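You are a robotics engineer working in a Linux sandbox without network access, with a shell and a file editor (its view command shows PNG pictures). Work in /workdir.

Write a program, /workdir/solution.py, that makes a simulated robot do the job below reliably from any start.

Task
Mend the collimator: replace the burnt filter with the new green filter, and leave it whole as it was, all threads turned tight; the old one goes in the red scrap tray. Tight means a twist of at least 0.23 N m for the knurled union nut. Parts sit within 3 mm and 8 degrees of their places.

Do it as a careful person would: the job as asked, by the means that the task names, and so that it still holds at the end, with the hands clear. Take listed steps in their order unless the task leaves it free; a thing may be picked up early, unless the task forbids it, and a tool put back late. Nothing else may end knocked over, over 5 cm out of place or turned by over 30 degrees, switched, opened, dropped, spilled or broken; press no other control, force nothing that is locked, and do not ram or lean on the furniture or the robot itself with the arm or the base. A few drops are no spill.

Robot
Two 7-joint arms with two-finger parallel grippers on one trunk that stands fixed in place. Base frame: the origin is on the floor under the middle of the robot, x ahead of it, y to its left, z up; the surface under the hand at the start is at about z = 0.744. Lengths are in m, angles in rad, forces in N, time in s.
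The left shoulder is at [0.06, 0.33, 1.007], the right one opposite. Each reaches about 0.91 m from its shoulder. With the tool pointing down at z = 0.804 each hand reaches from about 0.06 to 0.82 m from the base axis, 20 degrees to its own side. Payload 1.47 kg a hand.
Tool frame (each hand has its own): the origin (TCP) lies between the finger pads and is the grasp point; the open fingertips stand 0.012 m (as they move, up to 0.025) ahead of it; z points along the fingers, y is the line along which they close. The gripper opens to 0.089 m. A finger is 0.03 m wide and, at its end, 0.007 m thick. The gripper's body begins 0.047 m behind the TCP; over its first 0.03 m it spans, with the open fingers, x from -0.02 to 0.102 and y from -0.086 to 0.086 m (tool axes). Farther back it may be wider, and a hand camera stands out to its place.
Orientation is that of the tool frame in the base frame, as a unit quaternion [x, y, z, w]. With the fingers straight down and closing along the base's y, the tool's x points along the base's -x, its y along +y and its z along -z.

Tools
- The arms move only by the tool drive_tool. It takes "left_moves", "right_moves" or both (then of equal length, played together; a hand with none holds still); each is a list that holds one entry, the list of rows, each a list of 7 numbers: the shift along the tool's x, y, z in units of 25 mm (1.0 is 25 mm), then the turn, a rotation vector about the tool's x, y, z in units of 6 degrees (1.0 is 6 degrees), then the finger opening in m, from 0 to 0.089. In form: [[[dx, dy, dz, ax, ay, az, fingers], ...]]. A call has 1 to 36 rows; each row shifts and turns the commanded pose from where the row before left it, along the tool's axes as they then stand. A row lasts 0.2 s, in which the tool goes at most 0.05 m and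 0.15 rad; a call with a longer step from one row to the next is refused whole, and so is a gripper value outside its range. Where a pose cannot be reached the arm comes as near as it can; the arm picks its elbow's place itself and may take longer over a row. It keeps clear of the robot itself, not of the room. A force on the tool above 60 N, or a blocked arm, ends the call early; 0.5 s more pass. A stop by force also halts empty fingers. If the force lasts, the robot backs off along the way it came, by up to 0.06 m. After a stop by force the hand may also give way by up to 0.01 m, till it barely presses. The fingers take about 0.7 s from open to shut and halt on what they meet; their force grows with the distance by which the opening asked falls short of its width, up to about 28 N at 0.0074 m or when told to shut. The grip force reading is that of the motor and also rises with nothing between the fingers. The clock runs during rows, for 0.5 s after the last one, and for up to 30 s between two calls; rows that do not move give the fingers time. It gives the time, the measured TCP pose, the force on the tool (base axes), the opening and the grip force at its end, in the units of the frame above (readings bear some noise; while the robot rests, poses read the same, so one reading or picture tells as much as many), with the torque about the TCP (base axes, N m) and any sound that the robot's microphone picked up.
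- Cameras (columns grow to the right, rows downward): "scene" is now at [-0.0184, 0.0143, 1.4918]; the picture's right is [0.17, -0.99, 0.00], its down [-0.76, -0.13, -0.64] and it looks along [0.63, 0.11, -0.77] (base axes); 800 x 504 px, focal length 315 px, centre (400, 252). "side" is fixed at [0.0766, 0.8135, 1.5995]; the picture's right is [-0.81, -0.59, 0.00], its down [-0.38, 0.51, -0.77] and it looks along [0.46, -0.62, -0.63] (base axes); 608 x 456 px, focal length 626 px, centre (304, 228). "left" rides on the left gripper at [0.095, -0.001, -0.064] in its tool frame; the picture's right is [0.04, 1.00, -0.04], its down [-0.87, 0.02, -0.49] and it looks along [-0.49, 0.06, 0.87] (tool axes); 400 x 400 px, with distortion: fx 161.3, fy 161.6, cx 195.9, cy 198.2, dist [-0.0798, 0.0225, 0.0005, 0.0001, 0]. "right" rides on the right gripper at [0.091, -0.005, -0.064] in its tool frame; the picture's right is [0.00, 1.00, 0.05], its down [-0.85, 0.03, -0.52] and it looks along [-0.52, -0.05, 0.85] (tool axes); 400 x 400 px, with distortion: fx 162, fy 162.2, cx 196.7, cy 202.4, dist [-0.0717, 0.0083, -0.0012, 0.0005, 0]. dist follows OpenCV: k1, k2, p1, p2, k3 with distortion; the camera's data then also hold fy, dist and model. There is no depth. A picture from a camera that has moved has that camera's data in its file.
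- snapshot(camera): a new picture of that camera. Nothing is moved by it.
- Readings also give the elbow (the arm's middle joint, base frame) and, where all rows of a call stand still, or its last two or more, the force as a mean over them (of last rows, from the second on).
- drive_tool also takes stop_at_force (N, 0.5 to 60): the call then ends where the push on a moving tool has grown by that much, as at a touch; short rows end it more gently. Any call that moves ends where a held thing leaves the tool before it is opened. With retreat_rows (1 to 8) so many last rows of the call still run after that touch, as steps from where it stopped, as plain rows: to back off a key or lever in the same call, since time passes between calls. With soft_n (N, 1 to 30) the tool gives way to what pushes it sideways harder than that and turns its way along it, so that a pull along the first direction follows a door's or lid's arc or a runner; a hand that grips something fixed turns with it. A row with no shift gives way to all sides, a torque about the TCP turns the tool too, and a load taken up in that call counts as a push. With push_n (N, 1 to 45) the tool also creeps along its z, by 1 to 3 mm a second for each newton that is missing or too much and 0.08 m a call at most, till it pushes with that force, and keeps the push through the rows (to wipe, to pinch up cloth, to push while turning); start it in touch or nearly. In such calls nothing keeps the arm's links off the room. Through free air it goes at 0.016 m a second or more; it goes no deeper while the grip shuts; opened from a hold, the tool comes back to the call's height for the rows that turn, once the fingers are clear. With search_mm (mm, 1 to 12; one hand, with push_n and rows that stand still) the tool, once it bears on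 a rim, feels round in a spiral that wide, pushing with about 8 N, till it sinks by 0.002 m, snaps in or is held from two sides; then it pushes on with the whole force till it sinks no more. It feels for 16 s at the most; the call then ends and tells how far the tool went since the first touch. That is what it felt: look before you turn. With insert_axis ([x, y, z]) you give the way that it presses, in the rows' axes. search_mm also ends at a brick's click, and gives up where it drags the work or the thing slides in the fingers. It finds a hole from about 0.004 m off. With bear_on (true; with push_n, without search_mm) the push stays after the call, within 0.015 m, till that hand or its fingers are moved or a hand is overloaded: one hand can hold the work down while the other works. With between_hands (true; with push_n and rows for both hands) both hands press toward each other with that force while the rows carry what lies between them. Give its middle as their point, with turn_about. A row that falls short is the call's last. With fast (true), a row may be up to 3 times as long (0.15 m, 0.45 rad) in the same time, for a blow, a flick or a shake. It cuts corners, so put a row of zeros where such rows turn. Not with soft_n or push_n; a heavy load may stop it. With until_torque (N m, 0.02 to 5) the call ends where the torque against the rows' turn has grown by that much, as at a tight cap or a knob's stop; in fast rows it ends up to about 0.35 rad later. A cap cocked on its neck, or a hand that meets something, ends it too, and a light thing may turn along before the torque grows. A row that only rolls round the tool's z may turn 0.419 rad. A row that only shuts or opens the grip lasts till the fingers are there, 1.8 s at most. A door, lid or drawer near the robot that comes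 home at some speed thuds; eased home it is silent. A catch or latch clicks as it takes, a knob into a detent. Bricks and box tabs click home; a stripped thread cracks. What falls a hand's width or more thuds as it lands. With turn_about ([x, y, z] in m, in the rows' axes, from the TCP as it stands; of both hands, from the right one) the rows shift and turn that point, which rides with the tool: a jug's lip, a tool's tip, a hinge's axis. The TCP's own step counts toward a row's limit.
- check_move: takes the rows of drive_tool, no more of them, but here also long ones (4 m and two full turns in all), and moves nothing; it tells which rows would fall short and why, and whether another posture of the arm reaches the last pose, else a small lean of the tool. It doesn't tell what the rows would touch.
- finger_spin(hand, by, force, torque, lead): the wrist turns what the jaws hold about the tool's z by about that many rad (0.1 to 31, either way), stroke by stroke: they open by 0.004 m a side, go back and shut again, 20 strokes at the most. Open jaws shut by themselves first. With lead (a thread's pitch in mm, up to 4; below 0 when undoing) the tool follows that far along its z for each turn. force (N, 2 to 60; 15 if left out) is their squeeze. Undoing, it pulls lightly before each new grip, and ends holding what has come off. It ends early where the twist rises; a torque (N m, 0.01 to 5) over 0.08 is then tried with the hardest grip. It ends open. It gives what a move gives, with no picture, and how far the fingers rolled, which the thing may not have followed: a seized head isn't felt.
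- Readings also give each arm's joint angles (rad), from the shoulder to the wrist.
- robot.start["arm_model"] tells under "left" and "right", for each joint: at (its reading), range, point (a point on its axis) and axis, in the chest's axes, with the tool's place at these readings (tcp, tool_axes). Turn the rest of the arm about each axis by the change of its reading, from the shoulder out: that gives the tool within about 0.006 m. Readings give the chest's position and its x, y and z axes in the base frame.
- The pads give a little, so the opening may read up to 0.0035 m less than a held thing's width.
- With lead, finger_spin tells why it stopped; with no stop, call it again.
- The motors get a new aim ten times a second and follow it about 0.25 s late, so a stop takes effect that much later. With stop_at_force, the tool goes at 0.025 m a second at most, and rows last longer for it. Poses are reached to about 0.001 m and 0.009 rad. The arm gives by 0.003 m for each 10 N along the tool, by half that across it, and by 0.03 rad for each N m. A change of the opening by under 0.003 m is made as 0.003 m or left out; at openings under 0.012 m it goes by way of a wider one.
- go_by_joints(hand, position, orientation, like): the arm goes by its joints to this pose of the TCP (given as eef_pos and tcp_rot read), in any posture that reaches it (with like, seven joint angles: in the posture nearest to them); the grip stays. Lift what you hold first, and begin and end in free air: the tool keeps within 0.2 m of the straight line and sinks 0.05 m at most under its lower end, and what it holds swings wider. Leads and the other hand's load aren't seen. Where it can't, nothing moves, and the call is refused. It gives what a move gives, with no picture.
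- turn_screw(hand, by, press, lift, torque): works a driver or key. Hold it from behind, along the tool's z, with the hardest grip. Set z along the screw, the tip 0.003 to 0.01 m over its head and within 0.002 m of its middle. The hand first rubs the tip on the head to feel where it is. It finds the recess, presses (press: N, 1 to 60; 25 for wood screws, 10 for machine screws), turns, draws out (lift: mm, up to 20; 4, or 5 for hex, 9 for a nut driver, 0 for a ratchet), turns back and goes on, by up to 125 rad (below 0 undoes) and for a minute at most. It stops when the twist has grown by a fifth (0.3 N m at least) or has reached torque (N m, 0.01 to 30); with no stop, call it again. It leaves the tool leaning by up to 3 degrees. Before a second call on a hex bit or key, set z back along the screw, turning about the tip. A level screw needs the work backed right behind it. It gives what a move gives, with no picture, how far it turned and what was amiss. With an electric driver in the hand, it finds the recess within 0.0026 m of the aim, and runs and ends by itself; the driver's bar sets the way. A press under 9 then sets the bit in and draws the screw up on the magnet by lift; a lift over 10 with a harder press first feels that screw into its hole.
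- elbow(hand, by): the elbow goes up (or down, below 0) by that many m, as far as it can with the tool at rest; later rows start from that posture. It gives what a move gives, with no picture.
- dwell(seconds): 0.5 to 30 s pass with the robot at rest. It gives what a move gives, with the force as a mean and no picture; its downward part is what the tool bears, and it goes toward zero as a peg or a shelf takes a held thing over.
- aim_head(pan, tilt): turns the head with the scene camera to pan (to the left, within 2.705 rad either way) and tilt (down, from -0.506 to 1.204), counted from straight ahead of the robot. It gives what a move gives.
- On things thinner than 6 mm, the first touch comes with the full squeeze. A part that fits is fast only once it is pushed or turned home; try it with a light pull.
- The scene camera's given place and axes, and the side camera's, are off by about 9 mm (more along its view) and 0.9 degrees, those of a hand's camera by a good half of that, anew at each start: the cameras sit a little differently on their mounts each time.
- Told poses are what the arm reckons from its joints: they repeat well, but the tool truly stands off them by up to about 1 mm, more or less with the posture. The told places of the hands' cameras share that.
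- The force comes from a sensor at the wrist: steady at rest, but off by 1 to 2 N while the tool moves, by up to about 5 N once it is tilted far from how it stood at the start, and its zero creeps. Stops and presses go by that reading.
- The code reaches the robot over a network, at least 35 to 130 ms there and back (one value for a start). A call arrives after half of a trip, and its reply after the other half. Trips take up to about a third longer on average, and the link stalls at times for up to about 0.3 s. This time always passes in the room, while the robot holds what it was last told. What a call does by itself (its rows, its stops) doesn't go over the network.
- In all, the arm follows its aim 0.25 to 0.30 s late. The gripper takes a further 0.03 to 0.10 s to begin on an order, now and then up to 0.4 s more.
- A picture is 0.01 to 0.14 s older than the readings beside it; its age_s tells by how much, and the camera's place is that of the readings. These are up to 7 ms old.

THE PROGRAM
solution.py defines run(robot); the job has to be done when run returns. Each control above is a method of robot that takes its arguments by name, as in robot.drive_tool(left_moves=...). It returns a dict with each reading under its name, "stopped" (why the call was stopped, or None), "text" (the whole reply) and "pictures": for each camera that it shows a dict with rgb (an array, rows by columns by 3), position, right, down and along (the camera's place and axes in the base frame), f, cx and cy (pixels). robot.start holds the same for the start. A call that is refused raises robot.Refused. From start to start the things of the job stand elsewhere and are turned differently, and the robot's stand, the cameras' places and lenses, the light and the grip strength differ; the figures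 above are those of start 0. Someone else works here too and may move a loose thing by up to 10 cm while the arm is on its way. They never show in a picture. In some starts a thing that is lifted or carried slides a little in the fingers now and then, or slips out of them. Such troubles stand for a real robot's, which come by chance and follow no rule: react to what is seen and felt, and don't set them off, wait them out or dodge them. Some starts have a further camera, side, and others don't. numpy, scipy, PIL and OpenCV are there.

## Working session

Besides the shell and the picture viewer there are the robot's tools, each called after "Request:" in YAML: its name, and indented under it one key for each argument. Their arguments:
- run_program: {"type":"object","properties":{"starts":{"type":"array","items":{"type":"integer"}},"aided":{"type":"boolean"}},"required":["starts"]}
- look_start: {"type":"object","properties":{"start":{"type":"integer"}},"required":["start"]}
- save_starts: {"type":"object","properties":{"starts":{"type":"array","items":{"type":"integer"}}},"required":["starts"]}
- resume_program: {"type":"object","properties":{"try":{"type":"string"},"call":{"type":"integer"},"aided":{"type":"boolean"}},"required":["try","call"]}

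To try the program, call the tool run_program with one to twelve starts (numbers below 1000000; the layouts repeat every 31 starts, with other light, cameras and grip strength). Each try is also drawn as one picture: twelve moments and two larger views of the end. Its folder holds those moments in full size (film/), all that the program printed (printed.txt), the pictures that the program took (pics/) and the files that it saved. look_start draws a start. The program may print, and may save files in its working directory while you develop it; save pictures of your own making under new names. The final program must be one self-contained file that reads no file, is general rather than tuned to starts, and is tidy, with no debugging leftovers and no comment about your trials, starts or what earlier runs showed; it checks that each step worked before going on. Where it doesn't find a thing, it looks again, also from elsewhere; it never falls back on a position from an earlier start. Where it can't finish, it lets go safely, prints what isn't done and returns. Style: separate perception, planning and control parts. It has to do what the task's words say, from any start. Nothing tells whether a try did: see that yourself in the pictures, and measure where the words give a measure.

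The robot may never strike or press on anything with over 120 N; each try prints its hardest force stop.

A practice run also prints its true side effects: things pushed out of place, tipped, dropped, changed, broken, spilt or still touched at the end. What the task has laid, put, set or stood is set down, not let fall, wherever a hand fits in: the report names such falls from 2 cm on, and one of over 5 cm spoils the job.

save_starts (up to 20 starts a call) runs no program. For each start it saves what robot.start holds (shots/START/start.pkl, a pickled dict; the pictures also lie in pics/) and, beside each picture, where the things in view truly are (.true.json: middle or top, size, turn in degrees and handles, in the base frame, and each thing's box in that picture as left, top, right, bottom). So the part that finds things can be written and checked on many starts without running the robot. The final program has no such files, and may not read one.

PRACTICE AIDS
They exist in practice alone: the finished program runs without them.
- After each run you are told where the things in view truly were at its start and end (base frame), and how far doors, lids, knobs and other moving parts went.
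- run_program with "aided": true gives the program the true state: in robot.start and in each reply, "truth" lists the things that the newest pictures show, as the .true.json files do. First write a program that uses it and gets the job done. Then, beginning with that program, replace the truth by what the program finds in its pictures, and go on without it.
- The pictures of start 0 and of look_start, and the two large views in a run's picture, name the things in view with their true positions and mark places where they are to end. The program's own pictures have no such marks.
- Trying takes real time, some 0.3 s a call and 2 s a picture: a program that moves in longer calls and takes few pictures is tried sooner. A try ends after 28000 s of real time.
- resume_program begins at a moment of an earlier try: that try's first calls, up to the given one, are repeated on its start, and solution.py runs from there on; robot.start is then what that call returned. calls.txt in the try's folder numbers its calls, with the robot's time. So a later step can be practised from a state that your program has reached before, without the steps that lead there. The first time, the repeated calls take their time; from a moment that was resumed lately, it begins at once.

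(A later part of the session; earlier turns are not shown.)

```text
right n 4 t 28.5 p [ 0.365  -0.316   1.0958] e [-326.  -370.   186.8] [  311.   528. -2088.] st 0.560 rho 0.00 q [ 2.508 -1.726 -0.337  1.974 -0.983  2.731 -3.065] elb 1.01 
right n 8 t 29.6 p [ 0.365  -0.316   1.0958] e [-274.7 -338.8  186.8] [  -2.   -7. 2140.] st 0.621 rho 2.00 q [ 2.508 -1.726 -0.337  1.974 -0.983  2.731 -3.065] elb 1.01 
right n 15 t 30.4 p [ 0.365  -0.316   1.0958] e [-274.7 -338.8  186.8] [    7.     2. -2143.] st 0.621 rho 0.00 q [ 2.508 -1.726 -0.337  1.974 -0.983  2.731 -3.065] elb 1.01 
right n 7 t 32.5 p [ 0.3651 -0.3161  1.0956] e [-274.6 -338.9  186.6] [   -0.     3. -2144.] st 0.621 rho -2.00 q [ 1.995 -1.47  -0.63   2.056 -0.899  2.293 -1.459] elb 1.0789 
real 1799131230.1185284 38.27277898788452

start 4: the program ran to its end; ended at 32 s after 34 calls; force stops 0; side effects: none; picture: runs/010_start4/film.png
truly, at the start (base frame, m): collimator service stand middle [0.581, -0.046, 0.762], turned -139.0 degrees; green filter middle [0.573, 0.18, 0.757], turned -90.0 degrees; brass collimator tube middle [0.581, -0.046, 0.834], turned -139.0 degrees; knurled union nut middle [0.581, -0.046, 0.797], turned -139.0 degrees; red scrap tray top [0.585, -0.212, 0.746], turned 98.0 degrees; service board middle [0.547, 0.148, 0.746], turned -81.0 degrees; crystallising dish middle [0.401, -0.044, 0.757], turned -155.0 degrees; red scrap tray middle [0.585, -0.212, 0.756], turned -82.0 degrees
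truly, at the end (base frame, m): collimator service stand middle [0.581, -0.046, 0.762], turned -139.0 degrees; green filter middle [0.573, 0.18, 0.757], turned -90.0 degrees; brass collimator tube middle [0.581, -0.046, 0.834], turned -139.0 degrees; knurled union nut middle [0.581, -0.046, 0.797], turned -139.0 degrees; red scrap tray top [0.585, -0.212, 0.746], turned 98.0 degrees; lint-free cloth middle [0.609, -0.562, 0.853], its own corners [[0.704, -0.626, 0.853], [0.673, -0.472, 0.854], [0.519, -0.5, 0.855], [0.55, -0.654, 0.853]], 100% lying open; red scrap tray middle [0.585, -0.212, 0.756], turned -82.0 degrees; crystallising dish middle [0.401, -0.044, 0.757], turned -155.0 degrees
81  -0.0455  0.9179] e [0.  0.5 0.9] [-3. -5. -1.] st 0.466 rho 0.00 q [ 0.581  0.344  0.045  1.95  -0.038  0.344  0.026] elb 1.2647 
left n 8 t 11.0 p [ 0.5812 -0.0462  0.9174] e [ 0.2 -0.2  0.4] [-5. -4. -1.] st 0.588 rho 2.00 q [ 0.819  0.66  -0.286  1.281  0.188  1.223  1.897] elb 1.2083 
left n 7 t 13.3 p [ 0.581  -0.0461  0.918 ] e [ 0.  -0.1  1. ] [-3. -3. -7.] st 0.588 rho 0.00 q [ 0.576  0.644  0.073  1.281 -0.047  1.215  0.017] elb 1.2098 
left n 7 t 15.7 p [ 0.5806 -0.0462  0.9182] e [-0.4 -0.2  1.2] [-2.  1. -3.] st 0.588 rho -2.00 q [ 0.34   0.682  0.428  1.274 -0.278  1.243 -1.855] elb 1.2041 
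left n 6 t 17.7 p [0.5728 0.1795 0.9176] e [-0.2 -0.5  0.6] [-1. -2.  1.] st 0.453 rho -0.60 q [ 0.141  0.178  0.12   2.007  0.089  0.834 -0.681] elb 1.2862 
left n 2 t 18.9 p [0.5735 0.1795 0.8276] e [ 0.5 -0.5  0.6] [-1.  2. -1.] st 0.432 rho -0.60 q [ 0.143  0.332  0.122  2.086  0.086  0.607 -0.695] elb 1.2671 
left n 2 t 20.2 p [0.5732 0.1799 0.789 ] e [ 0.2 -0.1  0. ] [2. 3. 2.] st 0.429 rho -0.60 q [ 0.145  0.412  0.122  2.1    0.082  0.515 -0.7  ] elb 1.2549 
left n 4 t 21.8 p [0.5725 0.1799 0.9571] e [-0.5 -0.1  0.1] [-0. -1. -0.] st 0.467 rho -0.60 q [ 0.127  0.136  0.131  1.941  0.086  0.946 -0.674] elb 1.2899 
left n 7 t 24.1 p [0.36   0.3964 1.0994] e [ 0.   0.3 -0.6] [-0. -4. -3.] st 0.411 rho -1.22 q [-0.042 -0.579 -0.122  2.182 -0.066  1.532 -1.147] elb 1.2809 
right n 7 t 25.0 p [ 0.3767 -0.3352  1.089 ] e [-168.3 -215.2   59. ] [  217.   193. -1698.] st 0.466 rho -0.41 q [ 2.447 -1.74  -0.354  1.967 -1.035  2.737 -3.061] elb 1.0058 
right n 4 t 26.0 p [ 0.3767 -0.3352  1.089 ] e [-168.3 -375.2   59. ] [  217.   193. -1698.] st 0.545 rho -0.65 q [ 2.447 -1.74  -0.354  1.967 -1.035  2.737 -3.061] elb 1.0058 
right n 3 t 27.1 p [ 0.3767 -0.3352  1.089 ] e [-204.3 -289.2  172. ] [  345.   505. -2153.] st 0.418 rho 0.00 q [ 2.447 -1.74  -0.354  1.967 -1.035  2.737 -3.061] elb 1.0058 
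right n 8 t 28.1 p [ 0.3767 -0.3352  1.089 ] e [-204.3 -289.2  172. ] [   2.    5. 2076.] st 0.540 rho 2.00 q [ 2.447 -1.74  -0.354  1.967 -1.035  2.737 -3.061] elb 1.0058 
right n 15 t 29.1 p [ 0.3767 -0.3353  1.089 ] e [-204.3 -289.3  172. ] [   -5.    -1. -2207.] st 0.540 rho 0.00 q [ 2.447 -1.74  -0.354  1.967 -1.035  2.737 -3.061] elb 1.0058 
right n 7 t 31.4 p [ 0.377  -0.3357  1.0889] e [-204.  -289.7  171.9] [   -5.    -2. -2210.] st 0.540 rho -2.00 q [ 1.969 -1.492 -0.644  2.046 -0.942  2.313 -1.41 ] elb 1.0721 
real 1799131387.550511 36.57641053199768

start 36: the program ran to its end; ended at 30 s after 34 calls; force stops 0; side effects: none; picture: runs/010_start36/film.png
truly, at the start (base frame, m): collimator service stand middle [0.701, -0.071, 0.761], turned -103.0 degrees; green filter middle [0.724, 0.031, 0.753], turned 3.0 degrees; brass collimator tube middle [0.701, -0.071, 0.828], turned -103.0 degrees; knurled union nut middle [0.701, -0.071, 0.794], turned -103.0 degrees; red scrap tray top [0.637, -0.266, 0.746], turned 130.0 degrees; solvent bottle middle [0.446, -0.452, 0.847], turned 55.0 degrees; crystallising dish middle [0.528, -0.078, 0.758], turned -125.0 degrees; red scrap tray middle [0.637, -0.266, 0.756], turned -50.0 degrees; service board middle [0.688, 0.114, 0.746], turned -91.0 degrees; lint-free cloth middle [0.654, -0.589, 0.853], its own corners [[0.745, -0.659, 0.853], [0.724, -0.503, 0.854], [0.568, -0.521, 0.855], [0.589, -0.677, 0.854]], 100% lying open
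truly, at the end (base frame, m): collimator service stand middle [0.701, -0.071, 0.761], turned -103.0 degrees; green filter middle [0.724, 0.031, 0.753], turned 3.0 degrees; brass collimator tube middle [0.701, -0.071, 0.828], turned -103.0 degrees; knurled union nut middle [0.701, -0.071, 0.794], turned -103.0 degrees; red scrap tray top [0.637, -0.266, 0.746], turned 130.0 degrees; solvent bottle middle [0.446, -0.452, 0.847], turned 55.0 degrees; lint-free cloth middle [0.654, -0.589, 0.853], its own corners [[0.745, -0.659, 0.853], [0.724, -0.503, 0.854], [0.568, -0.521, 0.855], [0.589, -0.677, 0.854]], 100% lying open; red scrap tray middle [0.637, -0.266, 0.756], turned -50.0 degrees; crystallising dish middle [0.528, -0.078, 0.758], turned -125.0 degrees

left n 4 t 7.6 p [ 0.7012 -0.0712  0.919 ] e [ 0.2 -0.2  2. ] [ 2.  1. -3.] st 0.578 rho 0.00 q [ 0.37   0.74   0.264  1.333 -0.283  0.6    0.154] elb 1.189 
left n 8 t 9.9 p [ 0.6332 -0.0287  0.9173] e [ 0.  -0.1  0.3] [2. 1. 1.] st 0.620 rho 2.00 q [ 0.613  0.82  -0.099  0.988  0.073  1.34   1.969] elb 1.1689 
left n 7 t 11.9 p [ 0.6326 -0.0285  0.9168] e [-0.6  0.1 -0.2] [ 3. -3. -7.] st 0.620 rho 0.00 q [ 0.438  0.82   0.229  1.004 -0.175  1.333  0.07 ] elb 1.17 
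left n 7 t 14.0 p [ 0.6338 -0.028   0.9176] e [0.6 0.6 0.6] [-3. -3. -5.] st 0.620 rho -2.00 q [ 0.281  0.871  0.538  0.99  -0.412  1.37  -1.831] elb 1.1608 
left n 6 t 16.0 p [0.7094 0.0368 0.9125] e [-0.9 -0.4 -0.5] [4. 1. 1.] st 0.624 rho -0.60 q [ 0.244  0.878  0.3    0.962 -0.159  1.203 -0.55 ] elb 1.155 
left n 2 t 17.2 p [0.7238 0.0307 0.8232] e [-0.2 -0.3  0.2] [ 2. -3. -2.] st 0.625 rho -0.60 q [ 0.26   1.033  0.279  0.944 -0.176  1.066 -0.555] elb 1.1141 
left n 2 t 18.3 p [0.7235 0.0306 0.7856] e [-0.5 -0.4  0.6] [ 2. -3. -2.] st 0.623 rho -0.60 q [ 0.262  1.077  0.272  0.974 -0.183  0.991 -0.555] elb 1.1009 
left n 4 t 19.9 p [0.7011 0.0406 0.9529] e [-0.1 -0.7 -0.1] [ 2. -3. -2.] st 0.624 rho -0.60 q [ 0.243  0.817  0.3    0.953 -0.145  1.271 -0.552] elb 1.1711 
left n 11 t 23.6 p [0.3612 0.3955 1.0999] e [ 1.2 -0.6 -0.1] [-1. -2. -2.] st 0.411 rho -1.22 q [-0.25  -0.567  0.024  2.176  0.014  1.532 -1.232] elb 1.282 
right n 7 t 24.4 p [ 0.409 -0.357  1.074] e [-136. -237.   44.] [  245.   175. -1907.] st 0.466 rho -0.41 q [ 2.382 -1.77  -0.396  1.946 -1.196  2.728 -3.061] elb 0.996 
right n 4 t 25.3 p [ 0.409 -0.357  1.074] e [-136. -397.   44.] [  245.   175. -1907.] st 0.545 rho -0.65 q [ 2.382 -1.77  -0.396  1.946 -1.196  2.726 -3.061] elb 0.996 
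right n 5 t 26.2 p [ 0.4074 -0.3581  1.0719] e [-293.6 -287.1  154.9] [  431.   451. -2246.] st 0.514 rho 0.00 q [ 2.379 -1.777 -0.396  1.955 -1.19   2.728 -3.06 ] elb 0.9941 
right n 8 t 27.1 p [ 0.4074 -0.358   1.072 ] e [-279.7 -281.4  155. ] [   2.    4. 1980.] st 0.620 rho 2.00 q [ 2.379 -1.777 -0.396  1.955 -1.19   2.728 -3.06 ] elb 0.9949 
right n 15 t 28.0 p [ 0.4074 -0.358   1.072 ] e [-279.7 -281.4  155. ] [   -5.    -1. -2303.] st 0.620 rho 0.00 q [ 2.379 -1.777 -0.396  1.955 -1.19   2.728 -3.06 ] elb 0.9949 
right n 7 t 30.1 p [ 0.4072 -0.3579  1.0717] e [-279.9 -281.3  154.7] [   -4.    -3. -2305.] st 0.620 rho -2.00 q [ 2.021 -1.583 -0.653  2.009 -1.079  2.384 -1.264] elb 1.045 
real 1799131460.219004 33.98919343948364

start 9: the program ran to its end; ended at 31 s after 34 calls; force stops 0; side effects: none; picture: runs/010_start9/film.png
truly, at the start (base frame, m): collimator service stand middle [0.589, 0.13, 0.755], turned -106.0 degrees; green filter middle [0.636, 0.268, 0.75], turned -122.0 degrees; brass collimator tube middle [0.589, 0.13, 0.827], turned -106.0 degrees; knurled union nut middle [0.589, 0.13, 0.79], turned -106.0 degrees; red scrap tray top [0.631, -0.031, 0.739], turned 67.0 degrees; service board middle [0.57, 0.304, 0.738], turned -90.0 degrees; lab beaker middle [0.475, 0.526, 0.782], turned 48.0 degrees; red scrap tray middle [0.631, -0.031, 0.75], turned -113.0 degrees; crystallising dish middle [0.389, 0.093, 0.75], turned -83.0 degrees; lint-free cloth middle [0.686, -0.395, 0.845], its own corners [[0.787, -0.45, 0.845], [0.742, -0.299, 0.846], [0.591, -0.341, 0.847], [0.635, -0.492, 0.846]], 100% lying open; laundry basket middle [0.74, 0.542, 0.778], turned -175.0 degrees; blue lab t-shirt middle [0.762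, 0.553, 0.782], its own corners (two of the hem, then the upper outer ends) [[0.745, 0.645, 0.742], [0.782, 0.544, 0.74], [0.626, 0.621, 0.75], [0.816, 0.627, 0.739]], the middle of its top edge [0.74, 0.439, 0.743], 12% lying open
truly, at the end (base frame, m): collimator service stand middle [0.589, 0.13, 0.755], turned -106.0 degrees; green filter middle [0.636, 0.268, 0.75], turned -122.0 degrees; brass collimator tube middle [0.589, 0.13, 0.827], turned -106.0 degrees; knurled union nut middle [0.589, 0.13, 0.79], turned -106.0 degrees; red scrap tray top [0.631, -0.031, 0.739], turned 67.0 degrees; lab beaker middle [0.475, 0.526, 0.782], turned 48.0 degrees; lint-free cloth middle [0.686, -0.395, 0.845], its own corners [[0.787, -0.45, 0.845], [0.742, -0.299, 0.846], [0.591, -0.341, 0.847], [0.635, -0.492, 0.846]], 100% lying open; service board middle [0.57, 0.304, 0.738], turned -90.0 degrees
 p [0.5886 0.1307 0.9094] e [-0.4  0.7 -0.6] [-5. -0. -3.] st 0.389 rho 0.00 q [ 0.824  0.152 -0.45   2.264  0.225  0.243 -0.173] elb 1.2889 
left n 8 t 11.1 p [0.5888 0.1302 0.9099] e [-0.2  0.2 -0.1] [ 2. -4. -1.] st 0.512 rho 2.00 q [ 1.009  0.48  -0.771  1.719  0.368  1.093  1.758] elb 1.2498 
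left n 7 t 13.1 p [0.5888 0.1299 0.9105] e [-0.2 -0.1  0.5] [ 2. -0. -9.] st 0.512 rho 0.00 q [ 0.726  0.398 -0.424  1.723  0.182  1.059 -0.127] elb 1.2579 
left n 7 t 15.2 p [0.5891 0.1297 0.9101] e [ 0.1 -0.3  0.1] [ 3. -3. -3.] st 0.512 rho -2.00 q [ 0.471  0.37  -0.126  1.73   0.047  1.044 -2.032] elb 1.261 
left n 6 t 17.8 p [0.6355 0.2662 0.9105] e [-0.5 -1.8  0.5] [ 0.  0. -2.] st 0.493 rho -0.60 q [ 0.485  0.361 -0.454  1.812  0.314  0.902 -0.826] elb 1.2639 
left n 2 t 19.6 p [0.6361 0.2668 0.8209] e [ 0.1 -1.2  0.9] [ 0.  0. -2.] st 0.476 rho -0.60 q [ 0.433  0.499 -0.379  1.883  0.414  0.705 -0.908] elb 1.2411 
left n 2 t 20.6 p [0.6368 0.2679 0.7823] e [ 0.8 -0.1  0.3] [ 0.  0. -2.] st 0.474 rho -0.60 q [ 0.4    0.572 -0.337  1.888  0.459  0.628 -0.946] elb 1.226 
left n 4 t 22.1 p [0.6355 0.2672 0.9497] e [-0.5 -0.8 -0.3] [ 0.  0. -2.] st 0.506 rho -0.60 q [ 0.489  0.319 -0.466  1.752  0.278  1.    -0.796] elb 1.2709 
left n 7 t 24.1 p [0.3607 0.3952 1.1003] e [ 0.7 -0.7  0.3] [-5. -4. -2.] st 0.411 rho -1.22 q [ 0.422 -0.653 -0.428  2.169 -0.25   1.574 -0.93 ] elb 1.269 
right n 7 t 25.6 p [ 0.3872 -0.3097  1.0656] e [-157.8 -189.7   35.6] [  223.   197. -1684.] st 0.466 rho -0.41 q [ 2.508 -1.81  -0.38   2.023 -1.11   2.724 -3.06 ] elb 0.9849 
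right n 4 t 26.5 p [ 0.3888 -0.3101  1.0656] e [-156.2 -350.1   35.6] [  223.   197. -1684.] st 0.545 rho -0.65 q [ 2.508 -1.81  -0.38   2.018 -1.117  2.726 -3.067] elb 0.9849 
right n 4 t 27.4 p [ 0.3888 -0.3101  1.0657] e [-200.2 -440.1  155.7] [  304.   570. -2348.] st 0.523 rho 0.00 q [ 2.508 -1.81  -0.38   2.019 -1.117  2.726 -3.067] elb 0.9849 
right n 8 t 28.2 p [ 0.3888 -0.3101  1.0657] e [-185.1 -427.   155.7] [   2.   -3. 1872.] st 0.623 rho 2.00 q [ 2.508 -1.81  -0.38   2.019 -1.117  2.726 -3.067] elb 0.9849 
right n 15 t 29.1 p [ 0.3888 -0.3101  1.0657] e [-185.1 -427.   155.7] [    2.     3. -2411.] st 0.623 rho 0.00 q [ 2.508 -1.81  -0.38   2.019 -1.117  2.726 -3.067] elb 0.9849 
right n 7 t 31.1 p [ 0.3889 -0.3106  1.0656] e [-185.  -427.5  155.6] [   -2.     2. -2412.] st 0.623 rho -2.00 q [ 2.096 -1.587 -0.658  2.079 -1.023  2.344 -1.332] elb 1.0441 
real 1799131334.0956607 36.30833292007446

start 15: the program ran to its end; ended at 29 s after 34 calls; force stops 0; side effects: none; picture: runs/010_start15/film.png
truly, at the start (base frame, m): collimator service stand middle [0.707, -0.052, 0.763], turned -111.0 degrees; green filter middle [0.497, 0.157, 0.755], turned -137.0 degrees; brass collimator tube middle [0.707, -0.052, 0.83], turned -111.0 degrees; knurled union nut middle [0.707, -0.052, 0.795], turned -111.0 degrees; red scrap tray top [0.635, -0.246, 0.749], turned 91.0 degrees; service board middle [0.591, 0.123, 0.749], turned -88.0 degrees; crystallising dish middle [0.439, -0.139, 0.76], turned -151.0 degrees; red scrap tray middle [0.635, -0.246, 0.76], turned -89.0 degrees
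truly, at the end (base frame, m): collimator service stand middle [0.707, -0.052, 0.763], turned -111.0 degrees; green filter middle [0.497, 0.157, 0.755], turned -137.0 degrees; brass collimator tube middle [0.707, -0.052, 0.83], turned -111.0 degrees; knurled union nut middle [0.707, -0.052, 0.795], turned -111.0 degrees; red scrap tray top [0.635, -0.246, 0.749], turned 91.0 degrees; crystallising dish middle [0.439, -0.139, 0.76], turned -151.0 degrees; red scrap tray middle [0.635, -0.246, 0.76], turned -89.0 degrees
 8.5 p [ 0.7069 -0.0508  0.9191] e [-0.1  1.2 -0.9] [2. 3. 5.] st 0.574 rho 0.00 q [ 0.508  0.7    0.033  1.374 -0.037  0.571  0.024] elb 1.1971 
left n 8 t 10.7 p [ 0.643  -0.0138  0.9206] e [0.6 0.1 0.6] [-0. -3. -1.] st 0.621 rho 2.00 q [ 0.7    0.834 -0.318  0.983  0.239  1.354  1.897] elb 1.167 
left n 7 t 12.7 p [ 0.6427 -0.014   0.9202] e [ 0.3 -0.1  0.2] [ 1. -2. -5.] st 0.621 rho 0.00 q [ 0.52   0.813  0.026  0.99  -0.024  1.337  0.005] elb 1.1699 
left n 7 t 14.8 p [ 0.6422 -0.0134  0.9206] e [-0.2  0.5  0.6] [ 2. -6. -3.] st 0.621 rho -2.00 q [ 0.342  0.834  0.363  0.991 -0.278  1.353 -1.883] elb 1.167 
left n 6 t 16.8 p [0.497  0.1582 0.9152] e [0.  1.2 0.2] [-2. -1. -1.] st 0.392 rho -0.60 q [ 0.171 -0.017  0.169  2.253  0.131  0.789 -0.724] elb 1.3011 
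left n 2 t 17.9 p [0.4966 0.1576 0.8246] e [-0.4  0.6 -0.4] [-3.  2.  2.] st 0.368 rho -0.60 q [ 0.178  0.159  0.175  2.344  0.126  0.524 -0.731] elb 1.288 
left n 2 t 19.0 p [0.4973 0.1575 0.7869] e [ 0.3  0.5 -0.1] [-2. -1.  2.] st 0.365 rho -0.60 q [ 0.182  0.257  0.173  2.354  0.117  0.415 -0.733] elb 1.2771 
left n 4 t 20.4 p [0.4971 0.1575 0.9554] e [0.1 0.5 0.4] [-3. -2.  2.] st 0.408 rho -0.60 q [ 0.162 -0.073  0.175  2.19   0.133  0.904 -0.714] elb 1.303 
left n 7 t 22.4 p [0.3607 0.3964 1.1   ] e [0.7 0.4 0. ] [-4.  0. -2.] st 0.411 rho -1.22 q [-0.019 -0.574 -0.14   2.175 -0.072  1.538 -1.136] elb 1.281 
right n 7 t 24.0 p [ 0.3622 -0.3228  1.0967] e [-182.8 -202.8   66.7] [  204.   204. -1595.] st 0.466 rho -0.41 q [ 2.485 -1.721 -0.34   1.972 -0.963  2.731 -3.063] elb 1.0121 
right n 4 t 24.8 p [ 0.3622 -0.3229  1.0967] e [-182.8 -362.9   66.7] [  204.   204. -1595.] st 0.545 rho -0.65 q [ 2.484 -1.721 -0.34   1.97  -0.963  2.731 -3.063] elb 1.0121 
right n 5 t 25.7 p [ 0.3622 -0.3229  1.0967] e [-344.8 -270.9  176.7] [  330.   491. -1963.] st 0.527 rho 0.00 q [ 2.484 -1.721 -0.34   1.97  -0.963  2.731 -3.063] elb 1.0121 
right n 8 t 26.5 p [ 0.3622 -0.3229  1.0967] e [-321.8 -261.   176.7] [   4.    4. 2273.] st 0.624 rho 2.00 q [ 2.484 -1.721 -0.34   1.97  -0.963  2.731 -3.063] elb 1.0121 
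right n 15 t 27.4 p [ 0.3622 -0.3229  1.0967] e [-321.8 -261.   176.7] [   -5.     1. -2011.] st 0.624 rho 0.00 q [ 2.484 -1.721 -0.34   1.97  -0.963  2.731 -3.063] elb 1.0121 
right n 7 t 29.4 p [ 0.3624 -0.323   1.0958] e [-321.6 -261.1  175.8] [   -3.    -3. -2017.] st 0.624 rho -2.00 q [ 1.963 -1.461 -0.63   2.063 -0.89   2.29  -1.468] elb 1.0812 
real 1799131248.1512418 35.669219970703125

start 16: the program ran to its end; ended at 33 s after 34 calls; force stops 0; side effects: none; picture: runs/010_start16/film.png
truly, at the start (base frame, m): collimator service stand middle [0.63, 0.076, 0.75], turned -87.0 degrees; green filter middle [0.577, 0.164, 0.74], turned -72.0 degrees; brass collimator tube middle [0.63, 0.076, 0.819], turned -87.0 degrees; knurled union nut middle [0.63, 0.076, 0.784], turned -87.0 degrees; red scrap tray top [0.641, -0.067, 0.735], turned 100.0 degrees; lab beaker middle [0.416, 0.413, 0.778], turned 30.0 degrees; crystallising dish middle [0.488, 0.042, 0.746], turned -95.0 degrees; service board middle [0.635, 0.255, 0.735], turned -84.0 degrees; red scrap tray middle [0.641, -0.067, 0.745], turned -80.0 degrees
truly, at the end (base frame, m): collimator service stand middle [0.63, 0.076, 0.75], turned -87.0 degrees; green filter middle [0.577, 0.164, 0.74], turned -72.0 degrees; brass collimator tube middle [0.63, 0.076, 0.819], turned -87.0 degrees; knurled union nut middle [0.63, 0.076, 0.784], turned -87.0 degrees; red scrap tray top [0.641, -0.067, 0.735], turned 100.0 degrees; lab beaker middle [0.416, 0.413, 0.778], turned 30.0 degrees
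ft n 4 t 8.7 p [0.6288 0.0733 0.9069] e [-1.2 -2.7  0.9] [ 1.  1. -7.] st 0.446 rho 0.00 q [ 0.644  0.319 -0.22   2.025  0.187  0.312 -0.138] elb 1.269 
left n 8 t 11.2 p [0.6304 0.0766 0.9061] e [0.4 0.6 0.1] [0. 0. 1.] st 0.567 rho 2.00 q [ 0.843  0.656 -0.593  1.407  0.375  1.192  1.787] elb 1.213 
left n 7 t 13.4 p [0.6301 0.0765 0.9052] e [ 0.1  0.5 -0.8] [ 3.  3. -4.] st 0.567 rho 0.00 q [ 0.604  0.595 -0.251  1.41   0.15   1.159 -0.089] elb 1.221 
left n 7 t 15.8 p [0.6298 0.0762 0.9065] e [-0.2  0.2  0.5] [ 3. -3. -1.] st 0.567 rho -2.00 q [ 0.328  0.579  0.126  1.422 -0.08   1.143 -1.955] elb 1.2242 
left n 6 t 17.7 p [0.5771 0.1644 0.9002] e [0.1 0.4 0.2] [-1. -1. -1.] st 0.456 rho -0.60 q [ 0.393  0.23  -0.117  1.99   0.162  0.806 -0.737] elb 1.2799 
left n 2 t 18.9 p [0.5773 0.1643 0.8107] e [0.3 0.3 0.7] [-1. -1. -3.] st 0.439 rho -0.60 q [ 0.37   0.386 -0.084  2.058  0.216  0.586 -0.792] elb 1.2589 
left n 2 t 20.2 p [0.5773 0.1639 0.7715] e [ 0.3 -0.1 -0.5] [-1. -1. -3.] st 0.438 rho -0.60 q [ 0.354  0.471 -0.061  2.063  0.241  0.496 -0.819] elb 1.2441 
left n 4 t 21.8 p [0.5769 0.1644 0.9394] e [-0.1  0.4 -0.6] [ 1. -2. -1.] st 0.469 rho -0.60 q [ 0.367  0.182 -0.093  1.936  0.134  0.909 -0.712] elb 1.286 
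left n 8 t 25.0 p [0.3611 0.3961 1.0994] e [ 1.1  0.1 -0.6] [ 1.  2. -2.] st 0.411 rho -1.22 q [ 0.223 -0.6   -0.302  2.171 -0.169  1.553 -1.026] elb 1.2769 
right n 7 t 26.7 p [ 0.364  -0.3176  1.0955] e [-181.  -197.6   65.5] [  202.   200. -1583.] st 0.466 rho -0.41 q [ 2.508 -1.726 -0.339  1.972 -0.974  2.738 -3.061] elb 1.0109 
right n 4 t 27.7 p [ 0.364  -0.3177  1.0955] e [-181.  -357.7   65.5] [  205.   200. -1582.] st 0.545 rho -0.65 q [ 2.508 -1.726 -0.337  1.972 -0.974  2.738 -3.061] elb 1.0109 
right n 4 t 28.7 p [ 0.364  -0.3177  1.0955] e [-266.  -393.7  189.5] [  286.   541. -2156.] st 0.521 rho 0.00 q [ 2.508 -1.726 -0.337  1.972 -0.974  2.738 -3.061] elb 1.0109 
right n 8 t 29.7 p [ 0.364  -0.3177  1.0955] e [-249.7 -382.1  189.5] [  -2.    3. 2072.] st 0.621 rho 2.00 q [ 2.508 -1.726 -0.337  1.972 -0.974  2.738 -3.061] elb 1.0109 
right n 15 t 30.6 p [ 0.364  -0.3177  1.0955] e [-249.7 -382.1  189.5] [   -2.    -3. -2211.] st 0.621 rho 0.00 q [ 2.508 -1.726 -0.337  1.972 -0.974  2.738 -3.061] elb 1.0109 
right n 7 t 32.8 p [ 0.364  -0.3173  1.095 ] e [-249.7 -381.7  189. ] [   -0.    -0. -2215.] st 0.621 rho -2.00 q [ 1.986 -1.468 -0.63   2.063 -0.895  2.292 -1.464] elb 1.0789 
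real 1799131455.2913787 35.601033210754395

start 20: the program ran to its end; ended at 32 s after 34 calls; force stops 0; side effects: none; picture: runs/010_start20/film.png
truly, at the start (base frame, m): collimator service stand middle [0.608, -0.139, 0.771], turned -75.0 degrees; green filter middle [0.536, 0.0, 0.766], turned 59.0 degrees; brass collimator tube middle [0.608, -0.139, 0.846], turned -75.0 degrees; knurled union nut middle [0.608, -0.139, 0.807], turned -75.0 degrees; red scrap tray top [0.588, -0.33, 0.754], turned 87.0 degrees; crystallising dish middle [0.442, -0.19, 0.764], turned -148.0 degrees; service board middle [0.551, 0.043, 0.754], turned -60.0 degrees; red scrap tray middle [0.588, -0.33, 0.765], turned -93.0 degrees
truly, at the end (base frame, m): collimator service stand middle [0.608, -0.139, 0.771], turned -75.0 degrees; green filter middle [0.536, 0.0, 0.766], turned 59.0 degrees; brass collimator tube middle [0.608, -0.139, 0.846], turned -75.0 degrees; knurled union nut middle [0.608, -0.139, 0.807], turned -75.0 degrees; red scrap tray top [0.588, -0.33, 0.754], turned 87.0 degrees; crystallising dish middle [0.442, -0.19, 0.764], turned -148.0 degrees; red scrap tray middle [0.588, -0.33, 0.765], turned -93.0 degrees
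[ 0.6084 -0.1387  0.9244] e [ 0.4  0.3 -0.6] [2. 2. 2.] st 0.545 rho 0.00 q [ 0.473  0.606  0.288  1.539 -0.291  0.529  0.182] elb 1.2189 
left n 8 t 10.7 p [ 0.5741 -0.1094  0.9255] e [0.3 0.3 0.5] [-2. -1.  6.] st 0.623 rho 2.00 q [ 0.747  0.813 -0.073  0.976  0.052  1.353  1.983] elb 1.17 
left n 7 t 12.7 p [ 0.5745 -0.1099  0.9258] e [ 0.7 -0.2  0.8] [ 3.  3. -1.] st 0.623 rho 0.00 q [ 0.578  0.834  0.251  0.955 -0.188  1.374  0.079] elb 1.1659 
left n 7 t 14.8 p [ 0.5748 -0.1094  0.9252] e [1.  0.3 0.2] [ 2.  0. -3.] st 0.623 rho -2.00 q [ 0.433  0.883  0.553  0.949 -0.426  1.408 -1.829] elb 1.1589 
left n 6 t 16.8 p [0.5364 0.0004 0.9257] e [ 0.4  0.4 -0.3] [-2. -1.  3.] st 0.498 rho -0.60 q [ 0.208  0.335  0.414  1.799 -0.056  0.908 -0.579] elb 1.2682 
left n 2 t 17.9 p [ 0.537  -0.0003  0.8363] e [ 1.  -0.3  0.3] [-4. -0. -1.] st 0.478 rho -0.60 q [ 0.236  0.468  0.379  1.888 -0.119  0.693 -0.553] elb 1.247 
left n 2 t 18.9 p [ 0.5364 -0.0001  0.7977] e [ 0.4 -0.1 -0.3] [-4. -0. -1.] st 0.474 rho -0.60 q [ 0.253  0.538  0.354  1.906 -0.15   0.609 -0.538] elb 1.233 
left n 4 t 20.4 p [0.5359 0.0003 0.9655] e [-0.1  0.3 -0.5] [-4. -0.  2.] st 0.512 rho -0.60 q [ 0.201  0.297  0.424  1.733 -0.038  1.012 -0.585] elb 1.273 
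left n 10 t 23.8 p [0.361  0.3958 1.1   ] e [ 1.  -0.1  0. ] [-1.  3.  1.] st 0.411 rho -1.22 q [-0.138 -0.565 -0.054  2.175 -0.028  1.536 -1.182] elb 1.282 
right n 7 t 25.4 p [ 0.3672 -0.3505  1.0916] e [-177.8 -230.5   61.6] [  227.   190. -1715.] st 0.466 rho -0.41 q [ 2.389 -1.735 -0.347  1.981 -0.995  2.728 -3.063] elb 1.0079 
right n 4 t 26.3 p [ 0.3683 -0.3507  1.0915] e [-176.7 -390.7   61.5] [  227.   190. -1715.] st 0.545 rho -0.65 q [ 2.391 -1.735 -0.347  1.979 -1.     2.73  -3.065] elb 1.0079 
right n 5 t 27.7 p [ 0.2266 -0.3553  0.9997] e [-381.4 -216.3   74.7] [  269.   242. -1785.] st 0.407 rho 0.00 q [ 2.21  -1.923 -0.347  2.581 -0.572  2.644 -2.916] elb 0.952 
right n 8 t 28.6 p [ 0.227  -0.3556  1.0007] e [-381.  -216.6   75.7] [-180.  156. 2597.] st 0.531 rho 2.00 q [ 2.224 -1.95  -0.319  2.573 -0.569  2.648 -3.058] elb 0.945 
right n 15 t 29.4 p [ 0.227  -0.3555  1.0007] e [-381.  -216.5   75.7] [  -28.  -197. -1674.] st 0.531 rho 0.00 q [ 2.224 -1.95  -0.319  2.573 -0.569  2.648 -3.056] elb 0.945 
right n 7 t 31.5 p [ 0.2275 -0.3555  1.0004] e [-380.5 -216.5   75.4] [  -29.  -200. -1677.] st 0.531 rho -2.00 q [ 1.487 -1.684 -0.443  2.681 -0.688  2.201 -1.766] elb 1.0211 
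real 1799131286.7617679 36.2610502243042

start 22: the program ran to its end; ended at 31 s after 34 calls; force stops 0; side effects: none; picture: runs/010_start22/film.png
truly, at the start (base frame, m): collimator service stand middle [0.563, -0.006, 0.75], turned -91.0 degrees; green filter middle [0.492, 0.232, 0.739], turned 68.0 degrees; brass collimator tube middle [0.563, -0.006, 0.815], turned -91.0 degrees; knurled union nut middle [0.563, -0.006, 0.783], turned -176.0 degrees; red scrap tray top [0.545, -0.16, 0.736], turned 77.0 degrees; crystallising dish middle [0.454, 0.019, 0.747], turned -92.0 degrees; service board middle [0.606, 0.164, 0.736], turned -87.0 degrees; conical flask middle [0.428, 0.388, 0.804], turned -146.0 degrees; red scrap tray middle [0.545, -0.16, 0.746], turned -103.0 degrees; long-stemmed green ball middle [0.587, 0.377, 0.787], turned 170.0 degrees; collimator leaflet middle [0.807, 0.031, 0.865], turned -99.0 degrees
truly, at the end (base frame, m): collimator service stand middle [0.563, -0.006, 0.75], turned -91.0 degrees; green filter middle [0.492, 0.232, 0.739], turned 68.0 degrees; brass collimator tube middle [0.563, -0.006, 0.815], turned -91.0 degrees; knurled union nut middle [0.563, -0.006, 0.783], turned -176.0 degrees; red scrap tray top [0.545, -0.16, 0.736], turned 77.0 degrees; conical flask middle [0.428, 0.388, 0.804], turned -146.0 degrees; lint-free cloth middle [0.59, -0.522, 0.843], its own corners [[0.681, -0.592, 0.843], [0.66, -0.436, 0.844], [0.504, -0.454, 0.845], [0.525, -0.61, 0.843]], 100% lying open; long-stemmed green ball middle [0.587, 0.377, 0.787], turned 170.0 degrees; red scrap tray middle [0.545, -0.16, 0.746], turned -103.0 degrees
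 -0.0059  0.9065] e [ 0.5  0.1 -0.5] [ 1. -3.  1.] st 0.427 rho 0.00 q [ 0.593  0.257 -0.003  2.11  -0.002  0.274  0.002] elb 1.277 
left n 8 t 12.1 p [ 0.5626 -0.0052  0.9064] e [-0.4  0.8 -0.6] [3. 3. 7.] st 0.549 rho 2.00 q [ 0.836  0.529 -0.318  1.524  0.173  1.122  1.902] elb 1.2351 
left n 7 t 14.3 p [ 0.563  -0.0055  0.9069] e [ 0.   0.5 -0.1] [ 0.  0. -4.] st 0.549 rho 0.00 q [ 0.56   0.506  0.035  1.529 -0.019  1.107  0.007] elb 1.2378 
left n 7 t 16.4 p [ 0.5635 -0.0063  0.9065] e [ 0.5 -0.3 -0.5] [ 4. -1. -3.] st 0.549 rho -2.00 q [ 0.326  0.532  0.339  1.52  -0.192  1.122 -1.888] elb 1.2341 
left n 6 t 18.4 p [0.4915 0.2325 0.8987] e [-0.5  0.5 -0.3] [-5. -0.  6.] st 0.361 rho -0.60 q [ 0.103 -0.08   0.084  2.375  0.15   0.728 -0.737] elb 1.3029 
left n 2 t 19.6 p [0.4919 0.2319 0.8086] e [-0.1 -0.1 -0.4] [-3.  3.  1.] st 0.340 rho -0.60 q [ 0.108  0.126  0.093  2.447  0.178  0.457 -0.775] elb 1.2911 
left n 2 t 20.7 p [0.4919 0.2324 0.7712] e [-0.1  0.4  0.2] [-2.  0. -0.] st 0.337 rho -0.60 q [ 0.105  0.23   0.103  2.456  0.195  0.34  -0.799] elb 1.2801 
left n 4 t 22.3 p [0.4913 0.2319 0.9387] e [-0.7 -0.1 -0.3] [-3. -2.  2.] st 0.376 rho -0.60 q [ 0.099 -0.143  0.086  2.314  0.138  0.85  -0.721] elb 1.3041 
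left n 6 t 24.3 p [0.3598 0.396  1.1   ] e [-0.2  0.   0. ] [-6. -3.  1.] st 0.411 rho -1.22 q [-0.017 -0.579 -0.143  2.178 -0.07   1.538 -1.133] elb 1.281 
right n 7 t 25.1 p [ 0.364  -0.3204  1.0966] e [-181.  -200.4   66.6] [  209.   201. -1600.] st 0.466 rho -0.41 q [ 2.487 -1.719 -0.346  1.97  -0.974  2.726 -3.065] elb 1.0131 
right n 4 t 26.1 p [ 0.364  -0.3204  1.0966] e [-181.  -360.4   66.6] [  209.   201. -1600.] st 0.545 rho -0.65 q [ 2.487 -1.719 -0.346  1.97  -0.974  2.726 -3.065] elb 1.0131 
right n 3 t 27.1 p [ 0.364  -0.3204  1.0966] e [-199.  -314.4  189.6] [  304.   532. -2129.] st 0.421 rho 0.00 q [ 2.487 -1.719 -0.346  1.97  -0.974  2.726 -3.065] elb 1.0131 
right n 8 t 28.0 p [ 0.364  -0.3204  1.0966] e [-199.  -314.4  189.6] [   0.    0. 2100.] st 0.542 rho 2.00 q [ 2.487 -1.719 -0.346  1.97  -0.974  2.726 -3.065] elb 1.0131 
right n 15 t 29.1 p [ 0.364  -0.3204  1.0966] e [-199.  -314.4  189.6] [   -0.    -0. -2183.] st 0.542 rho 0.00 q [ 2.487 -1.719 -0.346  1.97  -0.974  2.726 -3.065] elb 1.0131 
right n 7 t 31.2 p [ 0.3636 -0.3197  1.0958] e [-199.4 -313.7  188.8] [    2.    -2. -2182.] st 0.542 rho -2.00 q [ 1.976 -1.463 -0.63   2.061 -0.894  2.29  -1.463] elb 1.0811 
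real 1799131408.2844393 36.499446392059326

start 23: the program ran to its end; ended at 34 s after 34 calls; force stops 0; side effects: none; picture: runs/010_start23/film.png
truly, at the start (base frame, m): collimator service stand middle [0.7, -0.166, 0.762], turned -75.0 degrees; green filter middle [0.616, 0.055, 0.757], turned 81.0 degrees; brass collimator tube middle [0.7, -0.166, 0.838], turned -75.0 degrees; knurled union nut middle [0.7, -0.166, 0.799], turned -75.0 degrees; red scrap tray top [0.647, -0.326, 0.745], turned 70.0 degrees; crystallising dish middle [0.445, -0.203, 0.756], turned -69.0 degrees; wash bottle middle [0.451, -0.44, 0.845], turned -144.0 degrees; lab beaker middle [0.518, 0.307, 0.788], turned 56.0 degrees; service board middle [0.641, 0.024, 0.745], turned -96.0 degrees; reagent jar middle [0.653, 0.287, 0.796], turned -69.0 degrees; red scrap tray middle [0.647, -0.326, 0.755], turned -110.0 degrees
truly, at the end (base frame, m): collimator service stand middle [0.7, -0.166, 0.762], turned -75.0 degrees; green filter middle [0.616, 0.055, 0.757], turned 81.0 degrees; brass collimator tube middle [0.7, -0.166, 0.838], turned -75.0 degrees; knurled union nut middle [0.7, -0.166, 0.799], turned -75.0 degrees; red scrap tray top [0.647, -0.326, 0.745], turned 70.0 degrees; wash bottle middle [0.451, -0.44, 0.845], turned -144.0 degrees; lab beaker middle [0.518, 0.307, 0.788], turned 56.0 degrees; crystallising dish middle [0.445, -0.203, 0.756], turned -69.0 degrees; reagent jar middle [0.653, 0.287, 0.796], turned -69.0 degrees
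92  -0.1601  0.9175] e [-0.1 -0.2  1.5] [ 4.  3. -2.] st 0.621 rho 0.00 q [ 0.517  0.951  0.272  0.97  -0.297  0.754  0.126] elb 1.1359 
left n 8 t 12.5 p [ 0.5969 -0.0868  0.9163] e [-0.4 -0.5  0.3] [ 0.  0. -2.] st 0.623 rho 2.00 q [ 0.695  0.836 -0.066  0.962  0.051  1.346  1.977] elb 1.164 
left n 7 t 14.9 p [ 0.5966 -0.0865  0.9162] e [-0.7 -0.2  0.2] [ 0.  0. -5.] st 0.623 rho 0.00 q [ 0.529  0.846  0.255  0.963 -0.194  1.353  0.079] elb 1.163 
left n 7 t 17.1 p [ 0.5968 -0.0866  0.916 ] e [-0.5 -0.3  0. ] [-1.  4. -4.] st 0.623 rho -2.00 q [ 0.386  0.901  0.557  0.946 -0.429  1.395 -1.827] elb 1.154 
left n 6 t 19.2 p [0.6161 0.0544 0.9172] e [ 0.1 -0.6  0.2] [-3. -1. -1.] st 0.535 rho -0.60 q [ 0.143  0.48   0.354  1.609 -0.091  0.953 -0.562] elb 1.2439 
left n 2 t 20.5 p [0.6159 0.0547 0.827 ] e [-0.1 -0.3  0. ] [-2. -2.  1.] st 0.518 rho -0.60 q [ 0.162  0.6    0.323  1.698 -0.133  0.749 -0.546] elb 1.2209 
left n 2 t 21.6 p [0.6161 0.0547 0.7893] e [ 0.1 -0.3  0.3] [-2. -2.  1.] st 0.515 rho -0.60 q [ 0.175  0.665  0.305  1.712 -0.154  0.672 -0.539] elb 1.2072 
left n 4 t 23.3 p [0.6159 0.0547 0.9572] e [-0.1 -0.3  0.2] [-2. -2.  1.] st 0.547 rho -0.60 q [ 0.143  0.447  0.36   1.541 -0.079  1.052 -0.564] elb 1.25 
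left n 9 t 26.0 p [0.3599 0.396  1.0997] e [-0.1 -0.1 -0.3] [-5. -2. -3.] st 0.411 rho -1.22 q [-0.223 -0.571  0.002  2.178  0.007  1.532 -1.225] elb 1.282 
right n 7 t 26.9 p [ 0.3708 -0.345   1.0848] e [-174.2 -225.    54.8] [  219.   192. -1709.] st 0.466 rho -0.41 q [ 2.412 -1.756 -0.353  1.991 -1.014  2.733 -3.06 ] elb 1.0021 
right n 4 t 27.9 p [ 0.3709 -0.345   1.0848] e [-174.1 -385.    54.8] [  219.   192. -1709.] st 0.545 rho -0.65 q [ 2.412 -1.756 -0.353  1.991 -1.014  2.733 -3.06 ] elb 1.0021 
right n 6 t 29.4 p [ 0.2297 -0.4014  0.9903] e [-470.3 -235.4   74.3] [  289.   276. -1785.] st 0.484 rho 0.00 q [ 2.035 -2.021 -0.323  2.564 -0.614  2.712 -3.061] elb 0.9241 
right n 8 t 30.3 p [ 0.2296 -0.4006  0.9918] e [-470.4 -234.6   75.8] [-131.  170. 2467.] st 0.605 rho 2.00 q [ 2.039 -2.016 -0.323  2.559 -0.609  2.71  -3.067] elb 0.9262 
right n 15 t 31.3 p [ 0.2298 -0.4004  0.9926] e [-470.2 -234.4   76.6] [  -58.  -178. -1767.] st 0.605 rho 0.00 q [ 2.073 -2.021 -0.307  2.553 -0.593  2.724 -3.063] elb 0.924 
right n 7 t 33.4 p [ 0.2295 -0.3999  0.9923] e [-470.5 -233.9   76.3] [  -70.  -178. -1770.] st 0.605 rho -2.00 q [ 1.368 -1.754 -0.496  2.663 -0.756  2.279 -1.752] elb 0.9992 
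real 1799131342.4436169 38.16854453086853

start 27: the program ran to its end; ended at 31 s after 34 calls; force stops 0; side effects: none; picture: runs/010_start27/film.png
truly, at the start (base frame, m): collimator service stand middle [0.705, 0.019, 0.751], turned -65.0 degrees; green filter middle [0.647, 0.168, 0.747], turned 103.0 degrees; brass collimator tube middle [0.705, 0.019, 0.823], turned -65.0 degrees; knurled union nut middle [0.705, 0.019, 0.786], turned -65.0 degrees; red scrap tray top [0.664, -0.218, 0.735], turned 99.0 degrees; bench cleaner spray middle [0.46, -0.404, 0.866], turned -16.0 degrees; red scrap tray middle [0.664, -0.218, 0.745], turned -81.0 degrees; crystallising dish middle [0.455, -0.109, 0.747], turned -105.0 degrees; long-stemmed green ball middle [0.562, -0.06, 0.784], turned 20.0 degrees; lab beaker middle [0.433, 0.38, 0.779], turned 12.0 degrees; lint-free cloth middle [0.721, -0.52, 0.842], its own corners [[0.823, -0.573, 0.842], [0.775, -0.423, 0.843], [0.625, -0.468, 0.844], [0.672, -0.618, 0.843]], 100% lying open; service board middle [0.607, 0.178, 0.735], turned -88.0 degrees
truly, at the end (base frame, m): collimator service stand middle [0.705, 0.019, 0.751], turned -65.0 degrees; green filter middle [0.647, 0.168, 0.747], turned 103.0 degrees; brass collimator tube middle [0.705, 0.019, 0.823], turned -65.0 degrees; knurled union nut middle [0.705, 0.019, 0.786], turned -65.0 degrees; red scrap tray top [0.664, -0.218, 0.735], turned 99.0 degrees; bench cleaner spray middle [0.46, -0.404, 0.866], turned -16.0 degrees; lab beaker middle [0.433, 0.38, 0.779], turned 12.0 degrees; crystallising dish middle [0.455, -0.109, 0.747], turned -105.0 degrees; lint-free cloth middle [0.721, -0.52, 0.842], its own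 corners [[0.823, -0.573, 0.842], [0.775, -0.423, 0.843], [0.625, -0.468, 0.844], [0.672, -0.618, 0.843]], 100% lying open; red scrap tray middle [0.664, -0.218, 0.745], turned -81.0 degrees; long-stemmed green ball middle [0.562, -0.06, 0.784], turned 20.0 degrees
ft n 5 t 8.5 p [0.7046 0.0184 0.9066] e [-0.4 -0.6  0.6] [-3.  3.  1.] st 0.537 rho 0.00 q [ 0.595  0.599 -0.171  1.59   0.194  0.468 -0.122] elb 1.22 
left n 8 t 10.9 p [0.6736 0.0333 0.9059] e [ 0.1 -0.9 -0.1] [3. 6. 3.] st 0.623 rho 2.00 q [ 0.703  0.911 -0.515  0.941  0.405  1.379  1.84 ] elb 1.1501 
left n 7 t 13.1 p [0.6732 0.0335 0.9064] e [-0.3 -0.7  0.4] [ 2. -0. -2.] st 0.623 rho 0.00 q [ 0.56   0.855 -0.209  0.97   0.161  1.33  -0.068] elb 1.16 
left n 7 t 16.0 p [0.6728 0.0344 0.906 ] e [-0.7  0.2  0. ] [-3. -3.  2.] st 0.623 rho -2.00 q [ 0.398  0.84   0.096  0.99  -0.072  1.312 -1.967] elb 1.164 
left n 6 t 17.9 p [0.646 0.168 0.907] e [-1.  0.  0.] [-2. -1.  2.] st 0.521 rho -0.60 q [ 0.361  0.431 -0.14   1.682  0.187  0.916 -0.737] elb 1.252 
left n 2 t 19.1 p [0.6468 0.1682 0.8164] e [-0.2  0.2 -0.6] [-1.  0.  2.] st 0.505 rho -0.60 q [ 0.368  0.562 -0.14   1.759  0.244  0.716 -0.789] elb 1.2269 
left n 2 t 20.2 p [0.6468 0.1673 0.7788] e [-0.2 -0.7 -0.2] [ 0. -2.  3.] st 0.504 rho -0.60 q [ 0.356  0.63  -0.119  1.766  0.262  0.639 -0.805] elb 1.2131 
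left n 4 t 21.7 p [0.6465 0.168  0.9469] e [-0.5  0.  -0.1] [ 1. -0.  2.] st 0.533 rho -0.60 q [ 0.365  0.393 -0.148  1.62   0.171  1.016 -0.717] elb 1.2578 
left n 8 t 24.0 p [0.3596 0.3959 1.0993] e [-0.4 -0.3 -0.7] [-7. -5.  1.] st 0.411 rho -1.22 q [ 0.225 -0.613 -0.305  2.18  -0.166  1.55  -1.023] elb 1.2748 
right n 7 t 24.8 p [ 0.4298 -0.3316  1.0535] e [-115.2 -211.6   23.5] [  252.   173. -1924.] st 0.466 rho -0.41 q [ 2.459 -1.827 -0.419  1.965 -1.307  2.721 -3.061] elb 0.9792 
right n 4 t 25.7 p [ 0.4298 -0.3316  1.0535] e [-115.2 -371.6   23.5] [  252.   173. -1924.] st 0.545 rho -0.65 q [ 2.459 -1.827 -0.419  1.965 -1.307  2.721 -3.061] elb 0.9792 
right n 5 t 26.6 p [ 0.4298 -0.3316  1.0535] e [-275.2 -350.6  147.5] [  425.   485. -2369.] st 0.554 rho 0.00 q [ 2.459 -1.827 -0.419  1.965 -1.307  2.721 -3.061] elb 0.9792 
right n 8 t 27.5 p [ 0.4298 -0.3316  1.0535] e [-231.2 -326.8  147.5] [   0.    0. 1851.] st 0.625 rho 2.00 q [ 2.459 -1.827 -0.419  1.965 -1.307  2.721 -3.061] elb 0.9792 
right n 15 t 28.4 p [ 0.4298 -0.3316  1.0535] e [-231.2 -326.8  147.5] [   -0.    -0. -2432.] st 0.625 rho 0.00 q [ 2.459 -1.827 -0.419  1.965 -1.307  2.721 -3.061] elb 0.9792 
right n 7 t 30.5 p [ 0.4299 -0.3321  1.053 ] e [-231.1 -327.3  147. ] [   -2.     5. -2437.] st 0.625 rho -2.00 q [ 2.194 -1.684 -0.632  1.995 -1.199  2.459 -1.173] elb 1.0162 
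real 1799131332.738621 36.346375942230225
```

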